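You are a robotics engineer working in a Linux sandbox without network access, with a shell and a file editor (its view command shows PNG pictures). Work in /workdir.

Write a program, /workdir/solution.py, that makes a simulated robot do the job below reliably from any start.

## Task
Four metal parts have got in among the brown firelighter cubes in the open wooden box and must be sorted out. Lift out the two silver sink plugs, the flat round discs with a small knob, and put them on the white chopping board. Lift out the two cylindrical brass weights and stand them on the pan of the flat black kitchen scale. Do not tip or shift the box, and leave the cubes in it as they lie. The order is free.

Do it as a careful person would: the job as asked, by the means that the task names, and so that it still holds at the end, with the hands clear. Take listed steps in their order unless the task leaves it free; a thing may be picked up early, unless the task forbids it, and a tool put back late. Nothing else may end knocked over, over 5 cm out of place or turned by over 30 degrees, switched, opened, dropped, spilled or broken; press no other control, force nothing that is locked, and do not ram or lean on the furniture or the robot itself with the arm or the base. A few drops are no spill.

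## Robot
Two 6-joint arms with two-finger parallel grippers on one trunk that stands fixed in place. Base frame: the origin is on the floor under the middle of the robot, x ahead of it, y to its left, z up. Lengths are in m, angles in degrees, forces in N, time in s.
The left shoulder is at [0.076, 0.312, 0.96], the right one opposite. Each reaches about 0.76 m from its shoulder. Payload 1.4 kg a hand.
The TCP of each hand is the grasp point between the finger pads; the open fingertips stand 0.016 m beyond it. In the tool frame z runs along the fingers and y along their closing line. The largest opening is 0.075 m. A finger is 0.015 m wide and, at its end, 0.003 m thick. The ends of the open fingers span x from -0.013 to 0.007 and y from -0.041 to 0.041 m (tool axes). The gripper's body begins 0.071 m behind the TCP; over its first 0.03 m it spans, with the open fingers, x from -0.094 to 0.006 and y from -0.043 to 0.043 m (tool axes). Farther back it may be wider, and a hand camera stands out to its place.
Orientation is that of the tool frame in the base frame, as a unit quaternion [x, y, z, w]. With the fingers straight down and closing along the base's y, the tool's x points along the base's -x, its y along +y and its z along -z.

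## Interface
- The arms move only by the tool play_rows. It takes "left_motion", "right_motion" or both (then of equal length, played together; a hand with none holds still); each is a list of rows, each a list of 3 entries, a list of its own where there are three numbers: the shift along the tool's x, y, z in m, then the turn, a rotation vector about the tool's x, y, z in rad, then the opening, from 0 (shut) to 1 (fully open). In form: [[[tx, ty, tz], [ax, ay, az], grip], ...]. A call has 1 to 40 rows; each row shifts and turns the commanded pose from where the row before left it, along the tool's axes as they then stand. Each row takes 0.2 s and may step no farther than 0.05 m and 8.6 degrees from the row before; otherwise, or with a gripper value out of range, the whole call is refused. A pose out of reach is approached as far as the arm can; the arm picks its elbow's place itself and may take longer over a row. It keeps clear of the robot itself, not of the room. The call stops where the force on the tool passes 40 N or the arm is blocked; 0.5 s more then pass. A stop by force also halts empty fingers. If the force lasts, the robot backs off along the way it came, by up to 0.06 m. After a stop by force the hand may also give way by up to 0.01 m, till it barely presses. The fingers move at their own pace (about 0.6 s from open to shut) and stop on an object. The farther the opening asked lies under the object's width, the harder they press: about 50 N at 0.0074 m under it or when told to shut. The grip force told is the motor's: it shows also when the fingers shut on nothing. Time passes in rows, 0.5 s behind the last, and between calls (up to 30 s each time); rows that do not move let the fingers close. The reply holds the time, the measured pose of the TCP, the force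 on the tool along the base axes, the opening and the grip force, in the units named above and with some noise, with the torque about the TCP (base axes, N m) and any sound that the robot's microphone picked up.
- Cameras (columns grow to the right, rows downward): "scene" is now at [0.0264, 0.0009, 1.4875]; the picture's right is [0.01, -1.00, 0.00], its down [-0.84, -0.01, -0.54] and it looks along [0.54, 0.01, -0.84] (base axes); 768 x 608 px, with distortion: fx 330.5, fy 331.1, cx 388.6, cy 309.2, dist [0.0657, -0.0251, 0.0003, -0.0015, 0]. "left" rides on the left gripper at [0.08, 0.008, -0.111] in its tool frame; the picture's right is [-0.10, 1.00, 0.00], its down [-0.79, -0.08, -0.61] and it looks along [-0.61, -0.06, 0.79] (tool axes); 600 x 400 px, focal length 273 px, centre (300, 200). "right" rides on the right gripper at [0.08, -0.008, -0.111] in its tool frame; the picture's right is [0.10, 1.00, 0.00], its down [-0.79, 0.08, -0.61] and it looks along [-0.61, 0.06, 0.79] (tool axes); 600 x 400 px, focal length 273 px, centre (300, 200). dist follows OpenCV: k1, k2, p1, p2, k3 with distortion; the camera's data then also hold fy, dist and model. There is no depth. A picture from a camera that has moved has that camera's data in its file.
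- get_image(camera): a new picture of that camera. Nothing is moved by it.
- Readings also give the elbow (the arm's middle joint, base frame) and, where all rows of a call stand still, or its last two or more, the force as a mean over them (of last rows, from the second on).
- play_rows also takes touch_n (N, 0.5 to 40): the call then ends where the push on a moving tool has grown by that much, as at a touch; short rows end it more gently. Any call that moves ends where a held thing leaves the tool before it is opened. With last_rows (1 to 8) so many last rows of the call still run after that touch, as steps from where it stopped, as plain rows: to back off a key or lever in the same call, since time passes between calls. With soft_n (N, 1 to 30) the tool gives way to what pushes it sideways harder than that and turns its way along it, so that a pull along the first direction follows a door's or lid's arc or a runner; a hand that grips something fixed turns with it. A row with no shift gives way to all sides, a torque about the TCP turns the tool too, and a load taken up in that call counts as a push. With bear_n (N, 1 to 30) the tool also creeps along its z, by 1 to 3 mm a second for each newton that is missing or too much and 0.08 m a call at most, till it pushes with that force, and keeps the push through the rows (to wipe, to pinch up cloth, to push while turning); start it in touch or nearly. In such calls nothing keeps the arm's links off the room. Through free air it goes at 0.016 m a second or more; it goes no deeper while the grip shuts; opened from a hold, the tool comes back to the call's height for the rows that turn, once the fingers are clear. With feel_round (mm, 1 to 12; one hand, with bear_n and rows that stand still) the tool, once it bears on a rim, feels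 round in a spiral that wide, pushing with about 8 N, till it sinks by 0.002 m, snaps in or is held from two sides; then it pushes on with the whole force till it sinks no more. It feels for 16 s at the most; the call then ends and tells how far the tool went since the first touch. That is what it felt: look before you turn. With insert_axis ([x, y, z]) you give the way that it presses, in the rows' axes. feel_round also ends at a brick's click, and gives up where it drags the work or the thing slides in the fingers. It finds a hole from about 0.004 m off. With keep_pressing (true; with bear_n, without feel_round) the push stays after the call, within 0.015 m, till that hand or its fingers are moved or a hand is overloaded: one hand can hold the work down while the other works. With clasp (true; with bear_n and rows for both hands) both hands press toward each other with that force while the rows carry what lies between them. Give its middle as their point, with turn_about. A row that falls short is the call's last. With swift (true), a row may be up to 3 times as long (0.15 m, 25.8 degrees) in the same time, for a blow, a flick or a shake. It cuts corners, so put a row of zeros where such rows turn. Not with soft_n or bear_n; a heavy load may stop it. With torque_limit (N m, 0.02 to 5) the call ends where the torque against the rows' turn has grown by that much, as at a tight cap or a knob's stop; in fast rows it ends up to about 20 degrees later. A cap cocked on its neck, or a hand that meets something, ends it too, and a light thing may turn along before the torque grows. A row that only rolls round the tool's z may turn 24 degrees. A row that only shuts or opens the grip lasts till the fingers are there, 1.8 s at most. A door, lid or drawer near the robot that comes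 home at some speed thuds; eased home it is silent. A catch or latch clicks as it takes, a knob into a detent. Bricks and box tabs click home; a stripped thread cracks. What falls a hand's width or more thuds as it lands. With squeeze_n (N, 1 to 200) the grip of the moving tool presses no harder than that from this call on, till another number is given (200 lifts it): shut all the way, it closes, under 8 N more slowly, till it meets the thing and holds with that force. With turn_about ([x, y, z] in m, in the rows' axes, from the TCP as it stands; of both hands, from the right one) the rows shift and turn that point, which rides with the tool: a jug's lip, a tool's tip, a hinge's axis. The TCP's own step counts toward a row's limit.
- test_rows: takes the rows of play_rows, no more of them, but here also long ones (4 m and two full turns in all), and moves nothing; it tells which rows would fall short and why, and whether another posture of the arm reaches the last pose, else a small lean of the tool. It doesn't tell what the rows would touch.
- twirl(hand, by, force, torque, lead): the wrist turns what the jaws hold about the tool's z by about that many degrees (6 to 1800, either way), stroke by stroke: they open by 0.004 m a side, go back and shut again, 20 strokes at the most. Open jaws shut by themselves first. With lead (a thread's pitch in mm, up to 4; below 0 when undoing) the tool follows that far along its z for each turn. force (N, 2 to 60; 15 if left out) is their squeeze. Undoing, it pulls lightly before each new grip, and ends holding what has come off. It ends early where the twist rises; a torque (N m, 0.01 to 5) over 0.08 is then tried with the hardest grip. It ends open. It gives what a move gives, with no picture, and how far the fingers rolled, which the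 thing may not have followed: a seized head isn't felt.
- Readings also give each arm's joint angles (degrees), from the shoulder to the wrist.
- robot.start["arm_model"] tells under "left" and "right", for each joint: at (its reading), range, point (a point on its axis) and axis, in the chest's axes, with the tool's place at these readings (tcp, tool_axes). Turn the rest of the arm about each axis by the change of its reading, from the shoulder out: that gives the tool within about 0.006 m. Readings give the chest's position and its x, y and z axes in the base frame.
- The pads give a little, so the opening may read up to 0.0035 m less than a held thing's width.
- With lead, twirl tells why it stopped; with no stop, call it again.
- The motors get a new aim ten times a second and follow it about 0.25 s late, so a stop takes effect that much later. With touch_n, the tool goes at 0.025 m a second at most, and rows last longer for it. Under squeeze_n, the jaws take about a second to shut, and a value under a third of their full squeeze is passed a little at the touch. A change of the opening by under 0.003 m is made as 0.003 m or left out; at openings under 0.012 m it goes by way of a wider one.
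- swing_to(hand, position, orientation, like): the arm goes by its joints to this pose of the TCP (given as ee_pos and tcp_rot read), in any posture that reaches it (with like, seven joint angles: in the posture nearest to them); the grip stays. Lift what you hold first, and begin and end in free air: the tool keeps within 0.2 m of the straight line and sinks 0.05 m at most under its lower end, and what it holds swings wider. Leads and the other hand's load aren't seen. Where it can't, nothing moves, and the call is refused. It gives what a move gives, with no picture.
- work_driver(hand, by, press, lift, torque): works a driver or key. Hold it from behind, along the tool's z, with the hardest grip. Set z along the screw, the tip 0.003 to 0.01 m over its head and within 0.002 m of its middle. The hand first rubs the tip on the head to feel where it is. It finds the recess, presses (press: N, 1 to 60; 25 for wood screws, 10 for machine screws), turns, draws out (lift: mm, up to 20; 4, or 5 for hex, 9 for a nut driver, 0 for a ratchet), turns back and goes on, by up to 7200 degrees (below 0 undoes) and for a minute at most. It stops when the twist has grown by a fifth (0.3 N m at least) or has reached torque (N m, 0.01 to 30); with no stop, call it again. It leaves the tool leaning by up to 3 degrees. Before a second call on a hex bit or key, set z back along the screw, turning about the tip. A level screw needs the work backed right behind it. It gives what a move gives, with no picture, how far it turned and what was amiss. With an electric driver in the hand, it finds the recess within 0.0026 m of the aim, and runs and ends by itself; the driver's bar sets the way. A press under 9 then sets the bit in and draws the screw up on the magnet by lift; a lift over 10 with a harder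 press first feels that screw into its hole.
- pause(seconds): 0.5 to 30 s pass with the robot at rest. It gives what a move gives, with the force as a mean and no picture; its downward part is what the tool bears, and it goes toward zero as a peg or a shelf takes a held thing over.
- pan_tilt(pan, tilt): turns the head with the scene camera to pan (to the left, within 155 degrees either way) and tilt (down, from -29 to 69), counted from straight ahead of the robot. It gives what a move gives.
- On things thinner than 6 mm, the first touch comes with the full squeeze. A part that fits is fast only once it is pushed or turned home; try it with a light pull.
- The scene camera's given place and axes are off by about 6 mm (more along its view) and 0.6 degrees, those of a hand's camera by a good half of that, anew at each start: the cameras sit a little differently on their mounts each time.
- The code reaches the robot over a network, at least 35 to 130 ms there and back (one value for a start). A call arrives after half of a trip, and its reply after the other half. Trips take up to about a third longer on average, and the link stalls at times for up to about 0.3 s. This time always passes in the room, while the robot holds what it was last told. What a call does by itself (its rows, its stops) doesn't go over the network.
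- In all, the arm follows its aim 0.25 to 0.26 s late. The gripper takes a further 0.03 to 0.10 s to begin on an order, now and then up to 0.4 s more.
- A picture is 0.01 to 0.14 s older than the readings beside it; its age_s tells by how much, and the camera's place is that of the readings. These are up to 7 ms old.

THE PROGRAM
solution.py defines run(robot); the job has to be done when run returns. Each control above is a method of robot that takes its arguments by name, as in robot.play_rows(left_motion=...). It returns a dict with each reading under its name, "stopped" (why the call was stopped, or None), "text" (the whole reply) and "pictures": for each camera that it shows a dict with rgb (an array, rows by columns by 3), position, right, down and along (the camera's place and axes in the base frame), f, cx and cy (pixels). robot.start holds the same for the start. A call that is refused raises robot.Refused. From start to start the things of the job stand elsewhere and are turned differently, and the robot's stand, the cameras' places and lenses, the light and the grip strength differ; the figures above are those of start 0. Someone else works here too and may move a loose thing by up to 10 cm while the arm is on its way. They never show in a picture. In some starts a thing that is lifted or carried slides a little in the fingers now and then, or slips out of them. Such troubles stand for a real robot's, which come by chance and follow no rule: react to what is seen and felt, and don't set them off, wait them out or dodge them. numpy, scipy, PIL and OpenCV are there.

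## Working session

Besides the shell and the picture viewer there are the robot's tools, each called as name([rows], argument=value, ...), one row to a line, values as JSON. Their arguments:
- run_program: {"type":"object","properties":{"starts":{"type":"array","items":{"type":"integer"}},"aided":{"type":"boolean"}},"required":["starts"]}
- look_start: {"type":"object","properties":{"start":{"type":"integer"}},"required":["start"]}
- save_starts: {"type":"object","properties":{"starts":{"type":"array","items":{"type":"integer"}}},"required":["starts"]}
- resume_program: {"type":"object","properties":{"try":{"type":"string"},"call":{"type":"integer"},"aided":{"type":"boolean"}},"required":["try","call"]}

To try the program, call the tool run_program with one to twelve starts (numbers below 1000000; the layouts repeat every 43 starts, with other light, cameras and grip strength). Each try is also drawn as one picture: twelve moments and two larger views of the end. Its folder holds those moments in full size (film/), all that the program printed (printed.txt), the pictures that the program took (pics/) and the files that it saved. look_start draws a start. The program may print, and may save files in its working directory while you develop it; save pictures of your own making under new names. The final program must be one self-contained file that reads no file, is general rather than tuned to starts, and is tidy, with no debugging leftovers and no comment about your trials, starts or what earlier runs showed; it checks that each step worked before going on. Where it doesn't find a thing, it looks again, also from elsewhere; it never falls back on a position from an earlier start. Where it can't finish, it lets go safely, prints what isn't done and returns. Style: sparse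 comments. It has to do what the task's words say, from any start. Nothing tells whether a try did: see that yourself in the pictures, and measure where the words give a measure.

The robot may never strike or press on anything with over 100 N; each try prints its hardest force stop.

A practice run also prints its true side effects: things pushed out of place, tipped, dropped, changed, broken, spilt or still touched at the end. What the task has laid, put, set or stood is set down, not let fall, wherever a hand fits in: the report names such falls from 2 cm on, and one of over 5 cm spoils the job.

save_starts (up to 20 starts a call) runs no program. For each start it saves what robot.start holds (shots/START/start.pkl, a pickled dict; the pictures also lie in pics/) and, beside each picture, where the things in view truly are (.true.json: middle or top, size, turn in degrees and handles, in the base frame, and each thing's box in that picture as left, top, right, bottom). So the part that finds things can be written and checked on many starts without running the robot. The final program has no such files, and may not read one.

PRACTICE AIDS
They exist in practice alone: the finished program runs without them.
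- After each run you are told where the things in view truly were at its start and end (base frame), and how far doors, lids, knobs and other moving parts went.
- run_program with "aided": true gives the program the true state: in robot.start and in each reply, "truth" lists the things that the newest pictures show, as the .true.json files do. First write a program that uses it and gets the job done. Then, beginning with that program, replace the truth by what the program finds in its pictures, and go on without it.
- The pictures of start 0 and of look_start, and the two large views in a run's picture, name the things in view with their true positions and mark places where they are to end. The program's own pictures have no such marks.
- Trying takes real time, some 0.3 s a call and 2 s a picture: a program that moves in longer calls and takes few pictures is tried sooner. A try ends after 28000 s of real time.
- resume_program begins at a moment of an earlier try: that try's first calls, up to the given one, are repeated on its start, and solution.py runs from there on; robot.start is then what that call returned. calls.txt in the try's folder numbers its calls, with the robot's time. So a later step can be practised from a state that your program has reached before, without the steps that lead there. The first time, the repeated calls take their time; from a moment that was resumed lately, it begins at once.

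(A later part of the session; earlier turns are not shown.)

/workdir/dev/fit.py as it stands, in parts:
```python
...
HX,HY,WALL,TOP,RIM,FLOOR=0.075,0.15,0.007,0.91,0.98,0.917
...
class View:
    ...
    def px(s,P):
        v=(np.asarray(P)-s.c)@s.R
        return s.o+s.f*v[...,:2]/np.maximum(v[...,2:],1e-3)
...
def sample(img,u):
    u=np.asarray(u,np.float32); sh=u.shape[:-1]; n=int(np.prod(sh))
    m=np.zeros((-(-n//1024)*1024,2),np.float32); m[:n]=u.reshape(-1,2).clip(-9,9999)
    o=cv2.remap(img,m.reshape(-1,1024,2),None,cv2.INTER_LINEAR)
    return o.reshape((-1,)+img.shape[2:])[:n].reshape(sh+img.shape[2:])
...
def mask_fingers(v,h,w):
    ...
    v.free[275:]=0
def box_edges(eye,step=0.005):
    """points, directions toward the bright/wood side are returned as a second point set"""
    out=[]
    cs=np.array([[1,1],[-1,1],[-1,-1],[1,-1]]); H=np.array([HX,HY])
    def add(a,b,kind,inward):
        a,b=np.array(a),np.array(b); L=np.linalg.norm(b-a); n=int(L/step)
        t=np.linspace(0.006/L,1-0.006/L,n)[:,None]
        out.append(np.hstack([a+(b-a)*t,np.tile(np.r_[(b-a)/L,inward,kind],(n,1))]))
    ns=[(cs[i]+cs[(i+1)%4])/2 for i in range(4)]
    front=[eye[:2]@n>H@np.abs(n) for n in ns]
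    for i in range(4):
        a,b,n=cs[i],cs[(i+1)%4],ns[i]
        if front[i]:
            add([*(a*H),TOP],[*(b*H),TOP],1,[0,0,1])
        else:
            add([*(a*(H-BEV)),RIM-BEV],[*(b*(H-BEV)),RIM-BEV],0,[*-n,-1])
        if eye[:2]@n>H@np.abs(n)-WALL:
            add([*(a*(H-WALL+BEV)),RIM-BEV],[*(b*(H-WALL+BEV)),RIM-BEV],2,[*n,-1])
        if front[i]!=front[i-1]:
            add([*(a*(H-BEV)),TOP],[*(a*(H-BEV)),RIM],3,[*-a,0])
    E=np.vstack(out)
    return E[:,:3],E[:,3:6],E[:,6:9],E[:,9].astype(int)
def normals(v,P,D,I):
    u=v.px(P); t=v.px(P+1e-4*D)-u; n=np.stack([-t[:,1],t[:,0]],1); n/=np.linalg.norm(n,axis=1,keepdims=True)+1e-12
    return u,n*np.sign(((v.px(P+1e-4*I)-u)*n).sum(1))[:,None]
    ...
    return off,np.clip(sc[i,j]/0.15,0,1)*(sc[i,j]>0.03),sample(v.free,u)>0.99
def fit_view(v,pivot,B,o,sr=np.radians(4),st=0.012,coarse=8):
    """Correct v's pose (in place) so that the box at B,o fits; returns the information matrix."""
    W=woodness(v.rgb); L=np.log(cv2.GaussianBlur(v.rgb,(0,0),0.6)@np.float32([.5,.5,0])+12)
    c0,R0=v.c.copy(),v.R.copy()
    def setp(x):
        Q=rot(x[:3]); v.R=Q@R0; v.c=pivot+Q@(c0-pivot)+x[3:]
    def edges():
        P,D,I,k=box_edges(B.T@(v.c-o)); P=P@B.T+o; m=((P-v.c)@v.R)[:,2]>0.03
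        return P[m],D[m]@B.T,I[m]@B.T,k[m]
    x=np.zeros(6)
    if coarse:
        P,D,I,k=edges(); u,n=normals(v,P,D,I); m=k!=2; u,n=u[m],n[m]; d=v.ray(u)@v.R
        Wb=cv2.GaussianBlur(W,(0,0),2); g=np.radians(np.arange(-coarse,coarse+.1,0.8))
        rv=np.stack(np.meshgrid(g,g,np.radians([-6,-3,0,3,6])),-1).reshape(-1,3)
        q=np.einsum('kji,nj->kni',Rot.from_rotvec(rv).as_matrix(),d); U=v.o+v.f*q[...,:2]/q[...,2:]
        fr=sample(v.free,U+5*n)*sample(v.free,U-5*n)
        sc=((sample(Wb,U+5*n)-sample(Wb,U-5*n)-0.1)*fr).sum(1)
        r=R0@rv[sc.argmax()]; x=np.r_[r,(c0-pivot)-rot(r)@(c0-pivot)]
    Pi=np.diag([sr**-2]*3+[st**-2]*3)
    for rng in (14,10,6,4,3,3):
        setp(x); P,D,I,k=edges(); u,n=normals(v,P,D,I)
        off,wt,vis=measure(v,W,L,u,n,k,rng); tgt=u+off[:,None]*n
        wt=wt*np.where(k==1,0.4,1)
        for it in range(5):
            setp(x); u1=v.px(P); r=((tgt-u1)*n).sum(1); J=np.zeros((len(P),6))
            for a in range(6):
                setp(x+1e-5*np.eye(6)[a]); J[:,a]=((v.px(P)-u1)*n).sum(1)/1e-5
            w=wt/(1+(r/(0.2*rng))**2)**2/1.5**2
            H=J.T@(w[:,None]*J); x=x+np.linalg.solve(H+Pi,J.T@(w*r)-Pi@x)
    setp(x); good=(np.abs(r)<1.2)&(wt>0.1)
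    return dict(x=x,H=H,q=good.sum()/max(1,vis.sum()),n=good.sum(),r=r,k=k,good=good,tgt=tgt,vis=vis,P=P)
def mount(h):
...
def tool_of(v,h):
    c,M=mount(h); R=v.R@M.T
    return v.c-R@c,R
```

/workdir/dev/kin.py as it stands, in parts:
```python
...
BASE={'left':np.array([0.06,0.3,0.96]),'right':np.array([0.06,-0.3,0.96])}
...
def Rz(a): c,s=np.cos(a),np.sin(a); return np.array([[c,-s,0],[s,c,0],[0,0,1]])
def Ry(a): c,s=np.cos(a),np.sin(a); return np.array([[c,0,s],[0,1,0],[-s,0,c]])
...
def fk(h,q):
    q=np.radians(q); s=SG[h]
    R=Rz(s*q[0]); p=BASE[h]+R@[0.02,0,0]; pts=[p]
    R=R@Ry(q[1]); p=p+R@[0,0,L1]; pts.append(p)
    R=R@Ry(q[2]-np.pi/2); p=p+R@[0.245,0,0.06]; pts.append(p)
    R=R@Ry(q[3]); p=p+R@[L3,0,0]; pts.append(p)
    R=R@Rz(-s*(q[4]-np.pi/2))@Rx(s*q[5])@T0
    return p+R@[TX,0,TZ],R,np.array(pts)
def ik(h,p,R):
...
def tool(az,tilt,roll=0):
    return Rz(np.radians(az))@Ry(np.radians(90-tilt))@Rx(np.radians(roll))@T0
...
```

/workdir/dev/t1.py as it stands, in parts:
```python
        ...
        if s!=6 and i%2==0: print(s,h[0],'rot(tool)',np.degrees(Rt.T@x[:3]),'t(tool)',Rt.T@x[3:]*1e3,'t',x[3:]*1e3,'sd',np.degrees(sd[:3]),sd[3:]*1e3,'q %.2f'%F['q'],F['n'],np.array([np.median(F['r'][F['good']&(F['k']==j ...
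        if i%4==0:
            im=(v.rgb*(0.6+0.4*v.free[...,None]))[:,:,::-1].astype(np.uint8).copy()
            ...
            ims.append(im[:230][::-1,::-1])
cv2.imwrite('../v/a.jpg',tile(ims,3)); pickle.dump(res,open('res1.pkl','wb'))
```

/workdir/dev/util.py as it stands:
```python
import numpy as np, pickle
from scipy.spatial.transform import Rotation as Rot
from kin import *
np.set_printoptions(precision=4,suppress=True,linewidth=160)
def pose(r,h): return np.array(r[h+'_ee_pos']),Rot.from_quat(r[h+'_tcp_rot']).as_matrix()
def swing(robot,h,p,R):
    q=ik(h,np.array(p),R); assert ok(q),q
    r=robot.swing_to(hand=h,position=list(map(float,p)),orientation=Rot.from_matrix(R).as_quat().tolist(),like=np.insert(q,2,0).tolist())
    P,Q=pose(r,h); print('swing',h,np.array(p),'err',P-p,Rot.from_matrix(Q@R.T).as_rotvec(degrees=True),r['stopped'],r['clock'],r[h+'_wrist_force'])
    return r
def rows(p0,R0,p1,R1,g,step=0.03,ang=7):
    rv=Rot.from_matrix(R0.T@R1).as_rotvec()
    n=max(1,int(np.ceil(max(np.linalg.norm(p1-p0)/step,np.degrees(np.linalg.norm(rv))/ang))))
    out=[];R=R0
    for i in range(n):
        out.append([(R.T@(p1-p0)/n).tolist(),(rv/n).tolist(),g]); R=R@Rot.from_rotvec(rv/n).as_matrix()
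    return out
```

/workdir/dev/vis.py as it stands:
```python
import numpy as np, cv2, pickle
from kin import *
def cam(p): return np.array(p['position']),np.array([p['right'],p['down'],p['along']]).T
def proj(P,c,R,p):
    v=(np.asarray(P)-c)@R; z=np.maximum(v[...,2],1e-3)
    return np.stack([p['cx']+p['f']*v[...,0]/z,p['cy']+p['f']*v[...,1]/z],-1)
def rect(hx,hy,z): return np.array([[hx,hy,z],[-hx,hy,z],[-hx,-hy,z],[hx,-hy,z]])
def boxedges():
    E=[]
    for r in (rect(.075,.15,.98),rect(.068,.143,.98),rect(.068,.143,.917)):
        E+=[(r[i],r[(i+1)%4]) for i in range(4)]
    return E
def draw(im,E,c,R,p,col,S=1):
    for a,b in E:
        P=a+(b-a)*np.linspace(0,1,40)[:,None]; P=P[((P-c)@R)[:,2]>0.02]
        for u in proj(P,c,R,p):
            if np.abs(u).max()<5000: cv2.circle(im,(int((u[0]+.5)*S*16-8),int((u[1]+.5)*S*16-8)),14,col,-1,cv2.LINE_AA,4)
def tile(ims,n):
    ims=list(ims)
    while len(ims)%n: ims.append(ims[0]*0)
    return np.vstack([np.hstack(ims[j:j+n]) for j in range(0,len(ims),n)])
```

```bash
cd /workdir/dev; cat > t2.py <<'E'
from fit import *
import pickle
np.set_printoptions(precision=1,suppress=True,linewidth=200)
res=pickle.load(open('res1.pkl','rb'))
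def jac(h,q):
    p,R,_=fk(h,q); J=np.zeros((6,6))
    for a in range(6):
        p2,R2,_=fk(h,q+np.degrees(1e-5)*np.eye(6)[a]); J[:,a]=np.r_[Rot.from_matrix(R2@R.T).as_rotvec(),p2-p]/1e-5
    return J
for (s,h),L in res.items():
  for name,sj,sr,st in(('joint',3,0.35,.0035),('tool',0.01,4,.01),('both',2,4,.01)):
    Pi=np.diag(np.r_[[np.radians(sj)]*6,[np.radians(sr)]*3,[st]*3]**-2); H=Pi.copy(); g=np.zeros(12); As=[]
    N=np.diag([np.radians(.2)**2]*3+[.0007**2]*3)
    for q,p,R,x,Hx,qual in L:
        if qual<0.7: continue
        A=np.hstack([jac(h,q),np.kron(np.eye(2),R)]); W=np.linalg.inv(np.linalg.inv(Hx)+N); H+=A.T@W@A; g+=A.T@W@x; As.append((A,x,W,R))
    th=np.linalg.solve(H,g); r=np.array([np.kron(np.eye(2),R.T)@(x-A@th) for A,x,W,R in As]); chi=np.mean([(x-A@th)@W@(x-A@th) for A,x,W,R in As])
    print(s,h[0],name.ljust(5),'dq',np.degrees(th[:6]),'rot',np.degrees(th[6:9]),'t',th[9:]*1e3,'res',np.degrees(r[:,:3].std(0)),r[:,3:].std(0)*1e3,'chi %.1f'%chi)
E
python3 t2.py; python3 - <<'E'
import pickle,cv2,numpy as np
from vis import tile
ims=[]
for s in (0,6,22):
    box,log=pickle.load(open(f'../runs/009_start{s}/log.pkl','rb'))
    for h in('left','right'):
        a=np.array([r['pictures'][h]['rgb'] for g,r in log if g==h]).astype(float)
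        m=np.percentile(a,85,axis=0)[130:330,60:540,::-1]; ims.append((255*(m/255)**.6).astype(np.uint8))
cv2.imwrite('../v/a.jpg',cv2.resize(tile(ims,2),None,fx=1.6,fy=1.6))
E
```

```text
0 l joint dq [-0.2  0.5  0.3  0.6 -0.8 -3.5] rot [-0.3 -0.1  0. ] t [-6.3  0.8 -1.6] res [0.5 0.4 0.2] [1.1 1.9 0.8] chi 6.8
0 l tool  dq [ 0.  0.  0.  0. -0. -0.] rot [0.3 1.1 3.4] t [-1.7  2.4  1.6] res [0.7 0.4 0.4] [1.7 1.9 0.9] chi 15.5
0 l both  dq [-0.2  0.5  0.4  0.6 -0.8 -0.8] rot [-0.4 -0.2  2.7] t [-6.6  2.9 -1.9] res [0.5 0.4 0.2] [1.1 1.9 0.8] chi 6.8
0 r joint dq [ 1.4  0.  -0.5 -2.4  0.3 -0.4] rot [ 0.8 -0.6 -0. ] t [ 11.    4.9 -12.5] res [0.3 0.3 0.2] [2.1 3.6 2.2] chi 12.1
0 r tool  dq [ 0. -0. -0. -0. -0.  0.] rot [-0.2 -3.4 -1.2] t [ -0.5  16.7 -13. ] res [0.8 0.3 0.5] [3.8 3.3 2.7] chi 46.9
0 r both  dq [ 1.2  0.4 -0.7 -2.3 -0.3  0. ] rot [ 1.2 -0.9 -0.5] t [ 10.4   4.5 -14.5] res [0.3 0.4 0.2] [2.  3.6 2.2] chi 11.6
6 l joint dq [-0.6  0.4  1.   1.1  0.2  0.5] rot [-0.1  0.2  0. ] t [-8.2 -2.3  0.2] res [0.5 0.3 0.2] [0.9 1.6 1.8] chi 7.6
6 l tool  dq [-0.  0.  0.  0. -0.  0.] rot [-0.7  2.5 -1. ] t [2.5 1.9 4.7] res [1.  0.3 0.5] [1.3 1.6 1.7] chi 24.5
6 l both  dq [-0.7  0.2  1.3  0.8  0.3  0.2] rot [ 0.   0.3 -0.2] t [-8.9 -3.4  0. ] res [0.5 0.3 0.2] [0.9 1.6 1.8] chi 7.5
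6 r joint dq [ 0.4 -0.1 -0.2 -1.5 -1.1 -0.2] rot [ 0.  -0.5 -0. ] t [  6.8   6.  -10.7] res [0.2 0.2 0.2] [1.6 1.7 1.6] chi 4.8
6 r tool  dq [ 0. -0. -0. -0. -0.  0.] rot [-1.3 -2.3 -0.6] t [ -1.1  12.1 -10.5] res [0.4 0.2 0.2] [2.  1.9 1.5] chi 11.7
6 r both  dq [ 0.4  0.3 -0.5 -1.3 -1.   0.1] rot [-0.  -0.8 -0.4] t [  5.8   6.4 -12.9] res [0.2 0.2 0.2] [1.5 1.8 1.6] chi 4.5
22 l joint dq [-0.2  0.1  0.5  0.9 -0.5 -1.8] rot [ 0.2 -0.2  0. ] t [-4.9 -1.1  0.7] res [0.2 0.2 0.2] [0.7 1.2 0.8] chi 4.2
22 l tool  dq [-0.  0.  0.  0. -0. -0.] rot [0.3 1.3 1.8] t [1.9 1.9 2.2] res [0.4 0.2 0.4] [1.1 1.5 0.8] chi 11.9
22 l both  dq [-0.3  0.1  0.6  0.9 -0.3 -0.4] rot [ 0.3 -0.3  1.5] t [-5.5 -0.5  0.1] res [0.2 0.2 0.2] [0.7 1.2 0.8] chi 4.1
22 r joint dq [-0.4  1.  -0.7  1.8  0.5 -2.1] rot [-0.1  0.3 -0. ] t [-3.3  1.4  1.1] res [0.4 0.2 0.2] [0.7 0.9 0.7] chi 5.5
22 r tool  dq [-0.  0.  0.  0.  0. -0.] rot [ 0.7  2.4 -1.8] t [ 5.9 -5.7  5. ] res [0.3 0.2 0.5] [1.2 1.2 1. ] chi 12.4
22 r both  dq [-0.4  0.9 -0.5  1.6  0.7 -0.4] rot [-0.3  0.4 -1.7] t [-2.8  0.6  1.4] res [0.4 0.1 0.2] [0.7 0.9 0.7] chi 5.5
```

View /workdir/v/a.jpg

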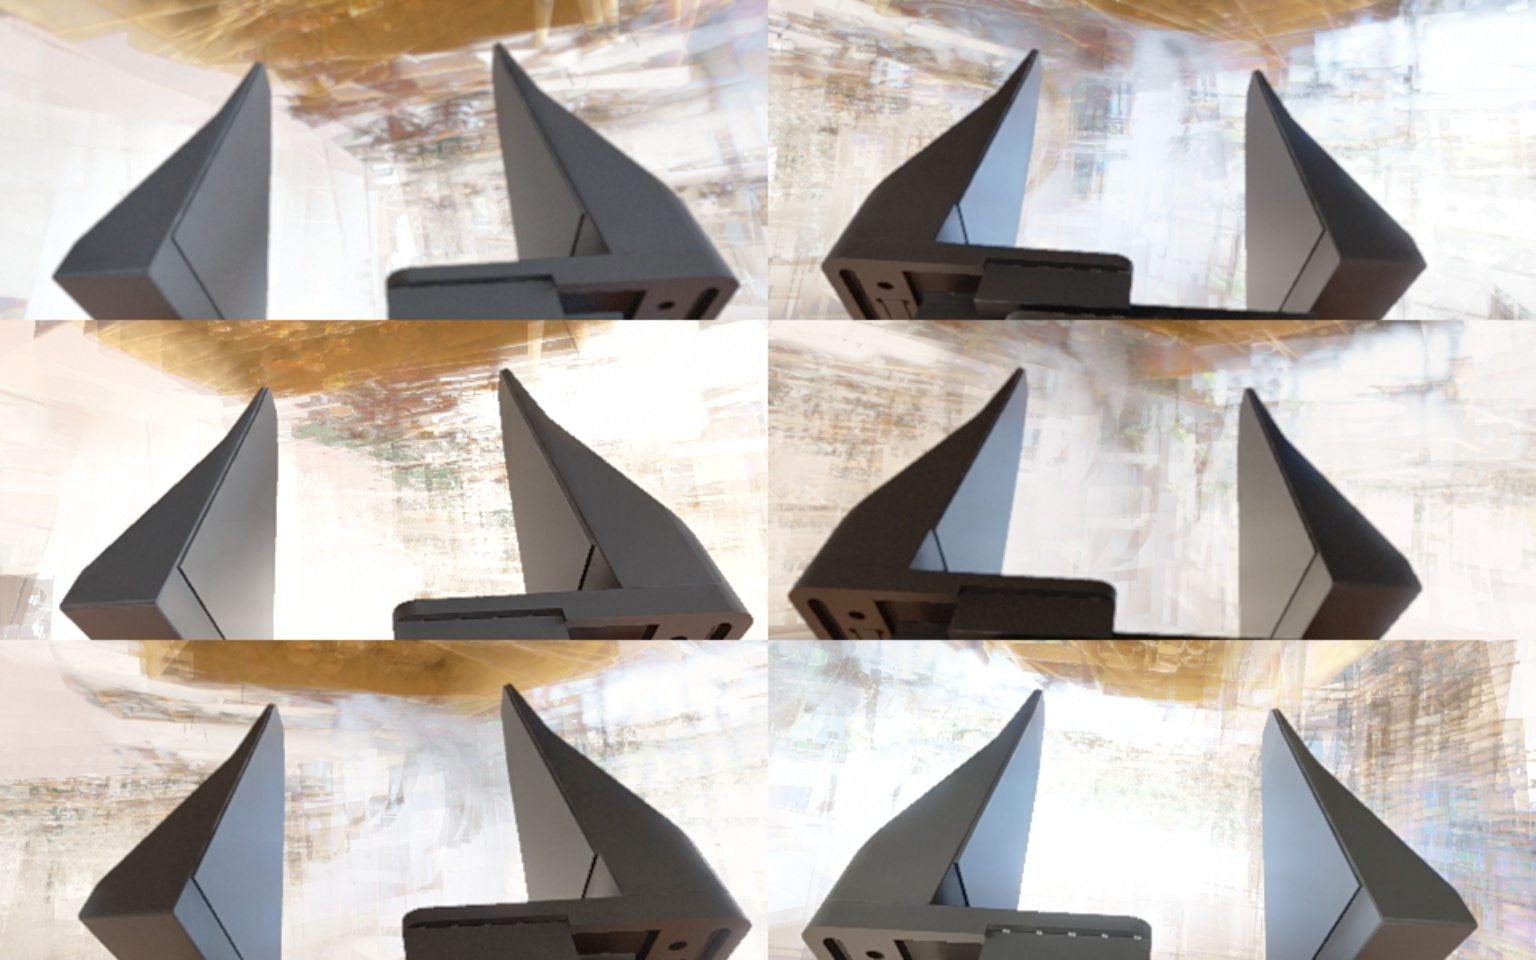

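```bash
cd /workdir/dev; sed -i "s/if i%4==0:/if i%2==0 and h=='right' and s!=22:/; s/tile(ims,3)/tile(ims,3)/" t1.py; python3 t1.py >/dev/null
```

```text
(no output)
```

View /workdir/v/a.jpg

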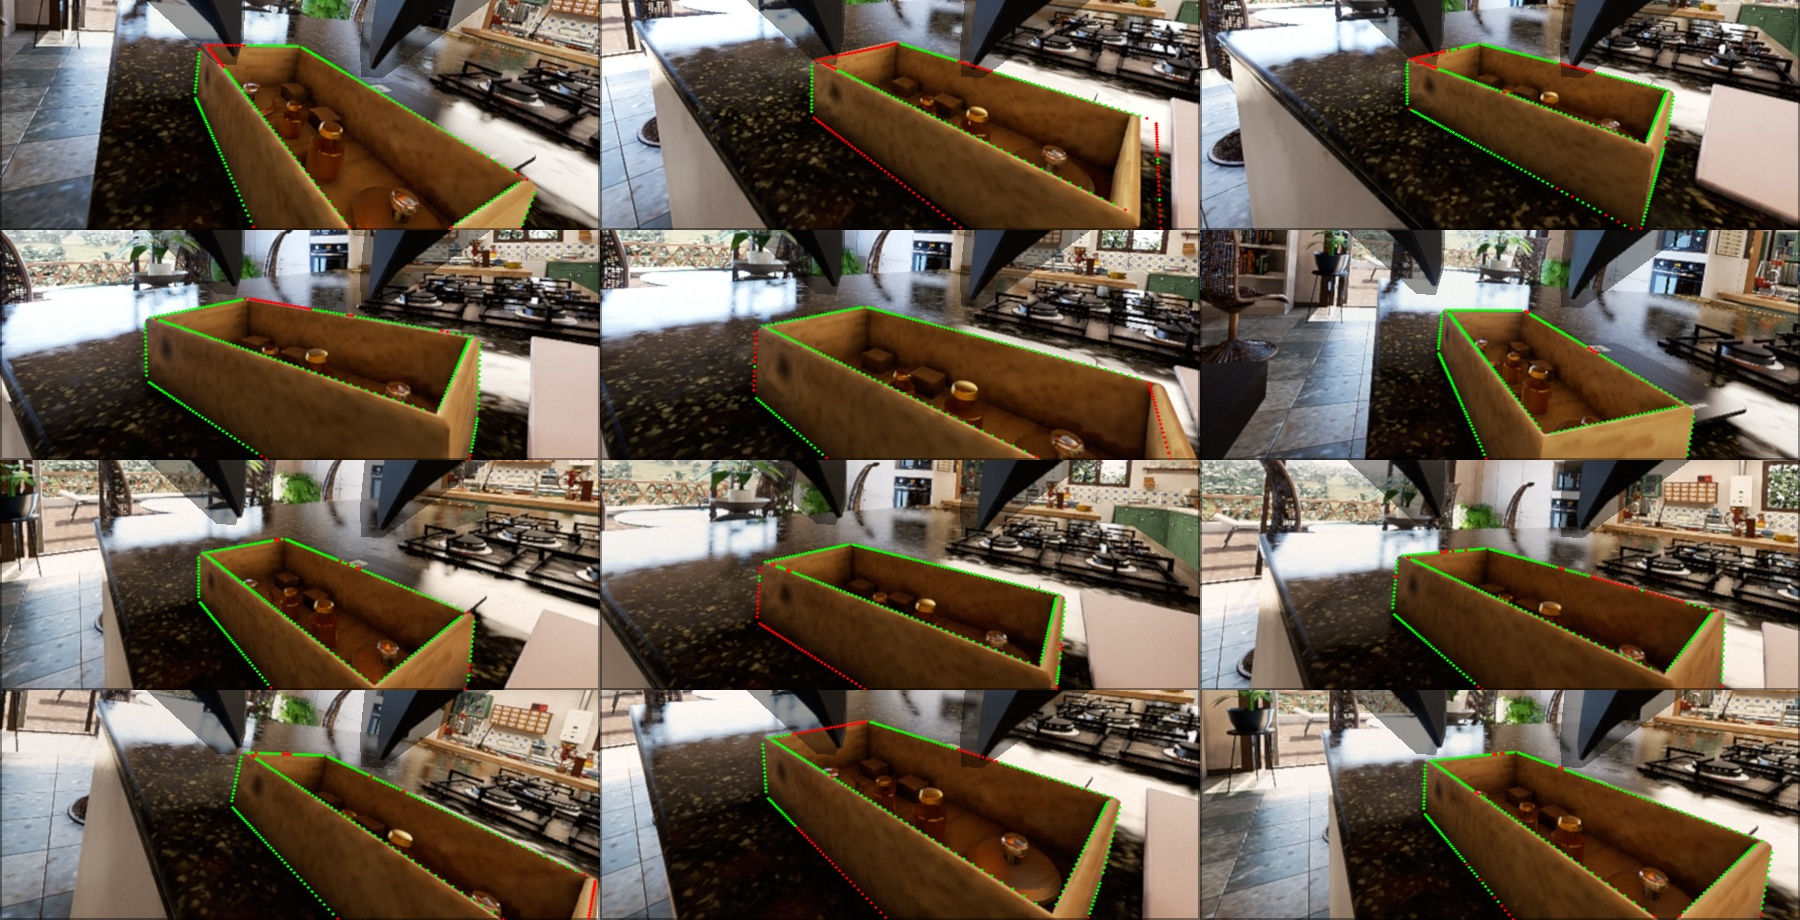

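```bash
cd /workdir/dev; cat > t3.py <<'E'
import fit,sys,time
from fit import *
from vis import tile
import pickle
np.set_printoptions(precision=1,suppress=True,linewidth=200)
ims=[]
for s,i in ((0,16),(0,20),(6,13),(0,3)):
    box,log=pickle.load(open(f'../runs/009_start{s}/log.pkl','rb'))
    B=Rz(np.radians(box['yaw'])); o=np.r_[box['centre'][:2],0]
    h,r=log[i]
    v=View(r['pictures'][h]); mask_fingers(v,h,0.075); pt,Rt=tool_of(v,h)
    F=fit_view(v,pt,B,o); S=3
    im=cv2.resize((255*(v.rgb/255)**.7)[:190,:,::-1].astype(np.uint8),None,fx=S,fy=S,interpolation=cv2.INTER_CUBIC)
    for u,g in zip(v.px(F['P'])[::2],F['good'][::2]):
        if np.abs(u).max()<2000: cv2.circle(im,tuple((((u+.5)*S-.5)*16).astype(int)),20,(0,255,0) if g else (0,0,255),-1,cv2.LINE_AA,4)
    for t in r['truth']:
        if 'box' in t and t['name'] in('plug','two hundred gram weight','hundred gram weight'):
            u=v.px(np.r_[t['centre'][:2],t['foot_top_z'][1]]); cv2.circle(im,tuple((((u+.5)*S-.5)*16).astype(int)),40,(255,255,0),-1,cv2.LINE_AA,4)
    ims.append(im[::-1,::-1])
cv2.imwrite('../v/a.jpg',tile(ims[:3],1))
E
python3 t3.py
```

```text
(no output)
```

View /workdir/v/a.jpg

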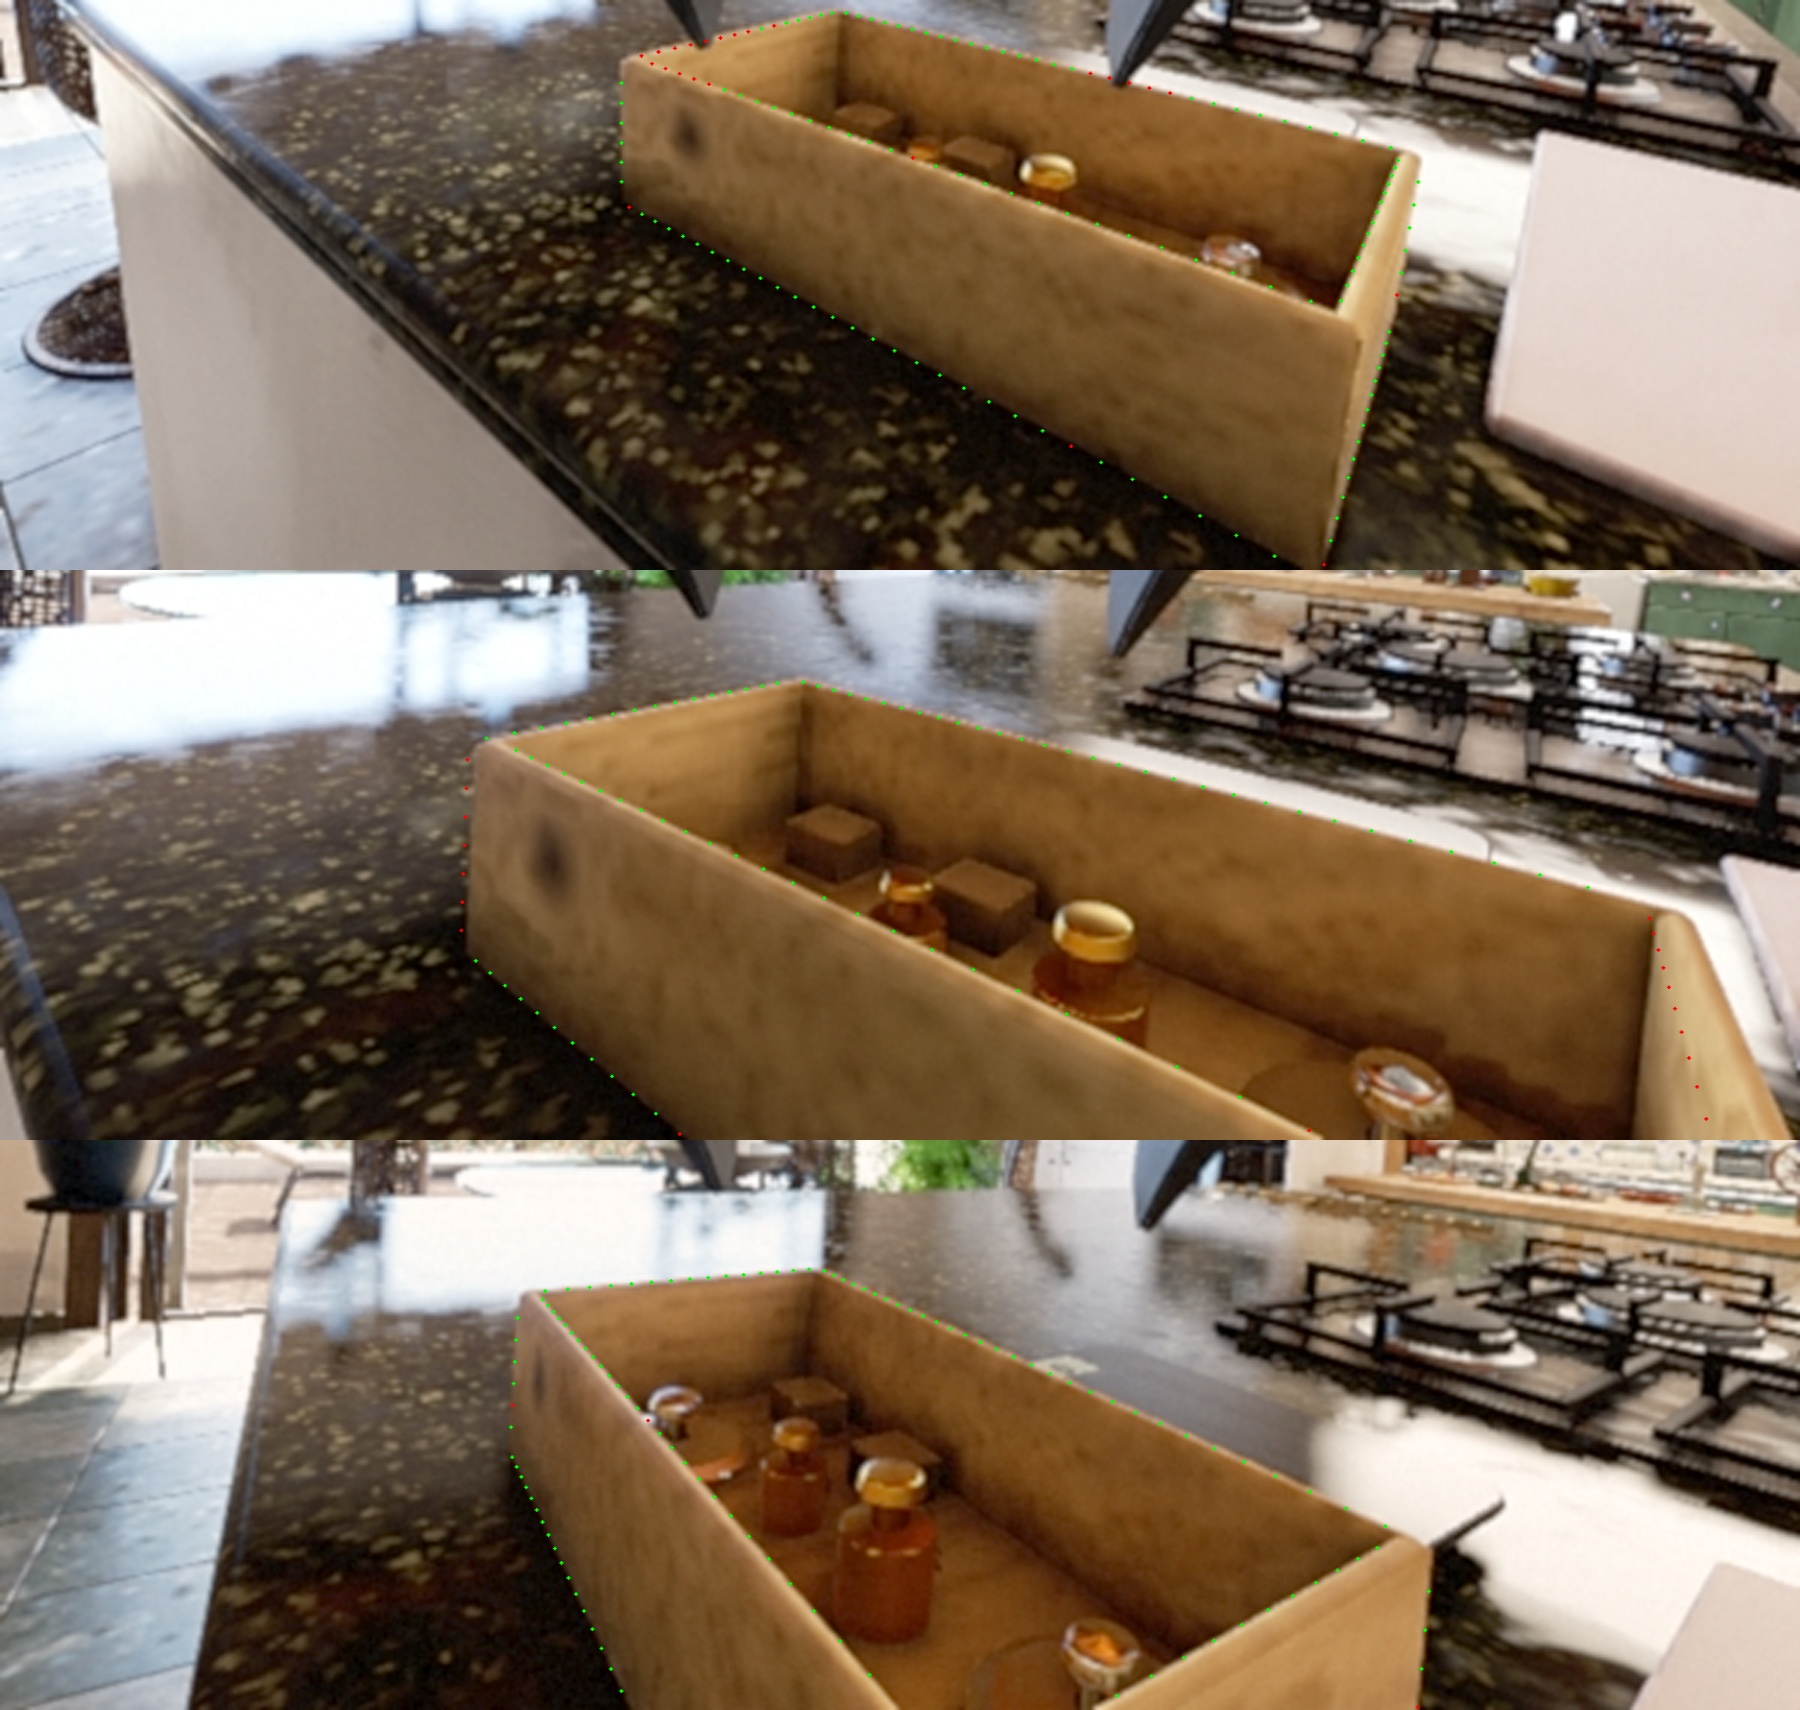

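```bash
cd /workdir/dev; python3 - <<'E'
s=open('fit.py').read()
a=s.index('def box_edges'); b=s.index('def normals')
s=s[:a]+'''PAR=dict(rho=0.002,wall=0.007,foot=0.0,hx=0.075,hy=0.15,rim=0.98)
def box_edges(eye,step=0.005):
    out=[]; rho,wall,RIM=PAR['rho'],PAR['wall'],PAR['rim']
    cs=np.array([[1,1],[-1,1],[-1,-1],[1,-1]]); H=np.array([PAR['hx'],PAR['hy']])
    def add(a,b,kind,inward):
        a,b=np.array(a),np.array(b); L=np.linalg.norm(b-a); n=int(round(L/0.01)*0.01/step)
        t=np.linspace(0.08,0.92,n)[:,None]; d=(b-a)/L
        m=np.cross(d,a-eye); m*=np.sign(m@inward)/np.linalg.norm(m)
        out.append(np.hstack([a+(b-a)*t-rho*m,np.tile(np.r_[d,m,kind],(n,1))]))
    ns=[(cs[i]+cs[(i+1)%4])/2 for i in range(4)]
    front=[eye[:2]@n>np.array([HX,HY])@np.abs(n) for n in ns]
    for i in range(4):
        a,b,n=cs[i],cs[(i+1)%4],ns[i]
        if front[i]:
            add([*(a*(H-rho)),TOP+rho+PAR['foot']],[*(b*(H-rho)),TOP+rho+PAR['foot']],1,[*-n,1])
        else:
            add([*(a*(H-rho)),RIM-rho],[*(b*(H-rho)),RIM-rho],0,[*-n,-1])
        if eye[:2]@n>np.array([HX,HY])@np.abs(n)-WALL:
            add([*(a*(H-wall+rho)),RIM-rho],[*(b*(H-wall+rho)),RIM-rho],2,[*n,-1])
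        if front[i]!=front[i-1]:
            add([*(a*(H-rho)),TOP],[*(a*(H-rho)),0.98],3,[*-a,0])
    E=np.vstack(out)
    return E[:,:3],E[:,3:6],E[:,6:9],E[:,9].astype(int)
'''+s[b:]
s=s.replace("coarse=8):","coarse=8,x0=None,rngs=(14,10,6,4,3,3)):").replace("    x=np.zeros(6)\n","    x=np.zeros(6) if x0 is None else x0.copy()\n").replace("for rng in (14,10,6,4,3,3)","for rng in rngs").replace("vis=vis,P=P)","vis=vis,P=P,J=J,w=w,nrm=n)")
open('fit.py','w').write(s)
E
cat > t4.py <<'E'
import fit,pickle
from fit import *
np.set_printoptions(precision=1,suppress=True,linewidth=200)
D=[]
for s in (0,6,22):
    box,log=pickle.load(open(f'../runs/009_start{s}/log.pkl','rb'))
    B=Rz(np.radians(box['yaw'])); o=np.r_[box['centre'][:2],0]
    for h,r in log: D.append([s,h,r['pictures'][h],B,o,None])
keys=['rho','wall','foot','hx','rim']
for it in range(4):
    HH=np.eye(len(keys))/0.003**2; gg=np.zeros(len(keys)); res={}; qs=[]
    for d in D:
        s,h,p,B,o,x0=d; best=None
        cands=[dict()] if it==0 else [dict(x0=x0,coarse=0,rngs=(4,3,3)),dict(x0=np.kron(np.eye(2),tool_of(View(p),h)[1])@med[s,h],coarse=0)]
        for kw in cands:
            v=View(p); mask_fingers(v,h,0.075); pt,Rt=tool_of(v,h); F=fit_view(v,pt,B,o,st=0.02,**kw)
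            if best is None or F['q']>best[0]['q']: best=F,v
        F,v=best; d[5]=F['x']; qs.append(F['q'])
        res.setdefault((s,h),[]).append((ik(h,pt,Rt),pt,Rt,F['x'],F['H'],F['q']))
        if F['q']<0.8: continue
        eye=B.T@(v.c-o); P0=box_edges(eye)[0]; m=((P0@B.T+o-v.c)@v.R)[:,2]>0.03
        if m.sum()!=len(F['r']): continue
        K=[]
        for k in keys:
            fit.PAR[k]+=1e-5; K.append(((v.px(box_edges(eye)[0][m]@B.T+o)-v.px(P0[m]@B.T+o))*F['nrm']).sum(1)/1e-5); fit.PAR[k]-=1e-5
        K=np.array(K).T; J,w=F['J'],F['w']; K=K-J@np.linalg.solve(F['H'],J.T@(w[:,None]*K))
        HH+=K.T@(w[:,None]*K); gg+=K.T@(w*F['r'])
    med={k:np.median([np.kron(np.eye(2),l[2].T)@l[3] for l in L],0) for k,L in res.items()}
    for k,dv in zip(keys,np.linalg.solve(HH,gg)): fit.PAR[k]+=dv
    print({k:round(v*1e3,2) for k,v in fit.PAR.items()},np.mean(qs),np.min(qs))
pickle.dump(res,open('res1.pkl','wb'))
E
python3 t4.py; python3 t2.py | grep -v both
```

```text
{'rho': np.float64(2.39), 'wall': np.float64(7.22), 'foot': np.float64(-0.2), 'hx': np.float64(74.8), 'hy': 150.0, 'rim': np.float64(980.2)} 0.9187531164401861 0.6988636363636364
{'rho': np.float64(2.58), 'wall': np.float64(7.32), 'foot': np.float64(-0.31), 'hx': np.float64(74.68), 'hy': 150.0, 'rim': np.float64(980.29)} 0.9258488808941393 0.7241379310344828
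{'rho': np.float64(2.72), 'wall': np.float64(7.37), 'foot': np.float64(-0.37), 'hx': np.float64(74.63), 'hy': 150.0, 'rim': np.float64(980.34)} 0.9272118142654063 0.7202380952380952
{'rho': np.float64(2.81), 'wall': np.float64(7.4), 'foot': np.float64(-0.42), 'hx': np.float64(74.6), 'hy': 150.0, 'rim': np.float64(980.36)} 0.9278425096792967 0.7202380952380952
0 l joint dq [-0.3  0.3  0.5  0.3 -0.9 -3.6] rot [-0.3 -0.3  0. ] t [-6.   1.2  0.9] res [0.5 0.3 0.2] [1.  2.  0.7] chi 6.0
0 l tool  dq [ 0.  0.  0.  0. -0. -0.] rot [0.4 0.7 3.5] t [-1.5  3.2  4.1] res [0.7 0.4 0.3] [1.5 1.9 0.9] chi 14.2
0 r joint dq [ 1.5 -0.1  0.1 -2.8  0.5 -0.4] rot [ 0.7 -0.9 -0. ] t [  9.7   4.  -11.6] res [0.2 0.2 0.2] [1.3 1.8 1.6] chi 11.5
0 r tool  dq [ 0. -0. -0. -0. -0.  0.] rot [-0.3 -3.6 -1.2] t [  0.5  16.5 -11.4] res [0.8 0.2 0.5] [3.  2.5 2.4] chi 47.9
6 l joint dq [-0.6  0.4  0.8  1.1  0.2  0.4] rot [0.1 0.  0. ] t [-7.3 -1.4  3.4] res [0.3 0.2 0.1] [0.7 1.2 0.9] chi 4.6
6 l tool  dq [-0.  0.  0.  0.  0.  0.] rot [-0.5  2.2 -0.9] t [2.7 2.8 7.3] res [0.8 0.3 0.5] [1.  1.4 0.9] chi 19.9
6 r joint dq [ 0.5 -0.1  0.  -1.7 -1.  -0.2] rot [-0.  -0.7 -0. ] t [ 6.5  4.9 -9.1] res [0.1 0.1 0.2] [0.5 0.8 1.1] chi 3.2
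6 r tool  dq [ 0. -0. -0. -0. -0.  0.] rot [-1.3 -2.5 -0.7] t [-0.8 11.5 -8.5] res [0.3 0.2 0.3] [1.2 1.4 1.2] chi 10.1
22 l joint dq [-0.2  0.   0.6  0.8 -0.4 -1.7] rot [ 0.1 -0.3  0. ] t [-4.4 -2.3  3. ] res [0.2 0.2 0.1] [0.5 0.9 0.7] chi 3.4
22 l tool  dq [ 0.  0.  0.  0. -0. -0.] rot [0.2 1.1 1.7] t [2.1 0.7 4.5] res [0.3 0.3 0.4] [0.9 1.5 0.7] chi 10.1
22 r joint dq [-0.2  1.2 -1.   2.   0.7 -1.9] rot [-0.1 -0.  -0. ] t [-3.3 -0.5  3.3] res [0.3 0.1 0.1] [0.6 0.9 0.5] chi 4.0
22 r tool  dq [-0.  0.  0.  0.  0. -0.] rot [ 0.6  2.1 -1.8] t [ 6.  -5.3  7.8] res [0.3 0.2 0.5] [1.1 1.3 0.6] chi 12.0
```

```bash
cd /workdir/dev; sed -i "s/^PAR=.*/PAR=dict(rho=0.0028,wall=0.0074,foot=-0.0004,hx=0.0746,hy=0.15,rim=0.9803)/" fit.py; cat > t5.py <<'E'
import fit,pickle
from fit import *
from vis import tile
log=pickle.load(open('../runs/006_start0/log.pkl','rb'))
V=[]
B=Rz(np.pi); o=np.array([.49,.166,0])
for tag,c,r in log:
    if c=='left' and tag in 'ef':
        v=View(r['pictures'][c]); mask_fingers(v,c,0.075); F=fit_view(v,tool_of(v,c)[0],B,o); V.append((v,o)); print(F['q'])
box,log=pickle.load(open('../runs/009_start6/log.pkl','rb')); o=np.r_[box['centre'][:2],0]
for i in (4,8):
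    h,r=log[i]; v=View(r['pictures'][h]); mask_fingers(v,h,0.075); F=fit_view(v,tool_of(v,h)[0],B,o); V.append((v,o)); print(F['q'])
prof={'plug':[(.034,0),(.034,.003),(.005,.010),(.005,.018),(.010,.0195),(.010,.0255)],'w2':[(.0155,0),(.0155,.031),(.0095,.037),(.0095,.0445)],'w1':[(.012,0),(.012,.0245),(.0075,.0295),(.0075,.0355)]}
ims=[]
for name,xy in(('plug',(.02,-.098)),('w2',(0,-.03)),('w1',(0,.03))):
  for v,o in V[1:]:
    c=o+[*xy,.917]; m=c+[0,0,.018]; d=m-v.c; L=np.linalg.norm(d); d/=L; ex=np.cross(d,[0,0,1]); ex/=np.linalg.norm(ex); ey=np.cross(d,ex)
    S=7000; a=(np.arange(560)-280)/S; b=(np.arange(460)-230)/S
    im=sample(v.rgb,v.px(m+a[None,:,None]*ex+b[:,None,None]*ey)); im=(255*(im/255)**.7).astype(np.uint8)[:,:,::-1].copy()
    for r,z in prof[name]:
        t=np.linspace(0,2*np.pi,30); P=c+np.c_[r*np.cos(t),r*np.sin(t),z+0*t]-v.c; P=P*(L/(P@d))[:,None]
        for u in np.c_[280+P@ex*S,230+P@ey*S]: cv2.circle(im,tuple(u.round().astype(int)),1,(255,255,0),-1)
    ims.append(im)
cv2.imwrite('../v/a.jpg',tile(ims,3))
E
python3 t5.py
```

```text
0.927007299270073
0.856
0.9487179487179487
0.9333333333333333
```

View /workdir/v/a.jpg

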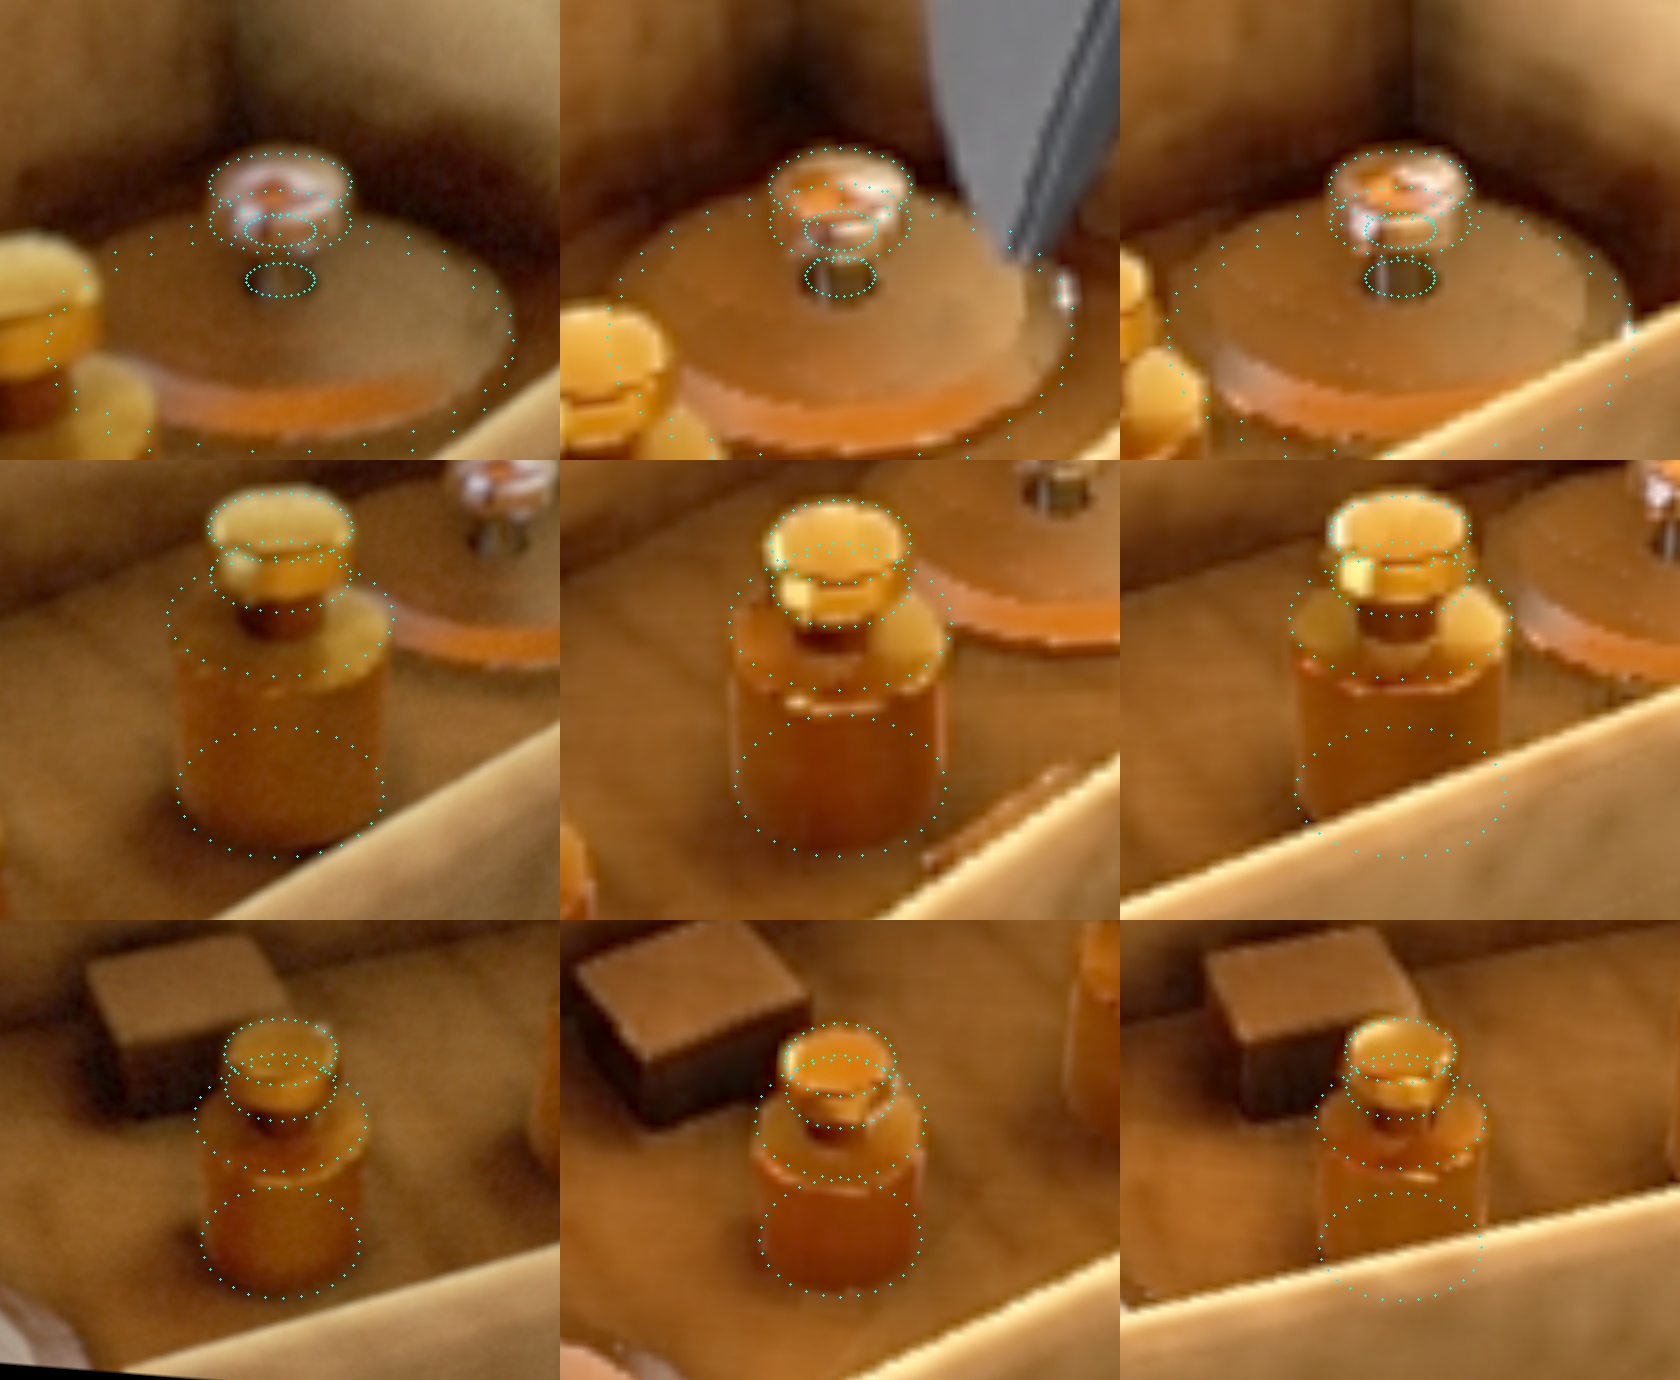

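```bash
cd /workdir; sed -i "s/    P,Q=pose(r,h); print('swing'.*//" dev/util.py; cat > solution.py <<'E'
import sys; sys.path.insert(0,'/workdir/dev')
from util import *
def run(robot):
    log=[]
    for h in ('left','right'):
        p,R=pose(robot.start,h)
        robot.play_rows(**{h+'_motion':rows(p,R,np.r_[p[:2]-[0.03,0],max(p[2],1.02)],R@Ry(-0.4),1)})
        swing(robot,h,BASE[h]+[0.25,0,0.18],tool(0,50))
    for h in ('left','right'):
        for g in (1,0.3):
            for az,t,rl in ((-30,60,0),(-15,45,30),(0,70,-20),(-40,75,40),(20,55,-40),(-35,50,-10)):
                swing(robot,h,BASE[h]+[0.42,0,0.15],tool(az,t,rl))
                r=robot.play_rows(**{h+'_motion':[[[0,0,0],[0,0,0],g]]})
                log.append((h,r[h+'_width'],robot.get_image(camera=h)['pictures'][h]))
        swing(robot,h,BASE[h]+[0.25,0,0.18],tool(0,50))
    pickle.dump(log,open('log.pkl','wb'))
E
```

```text
(no output)
```

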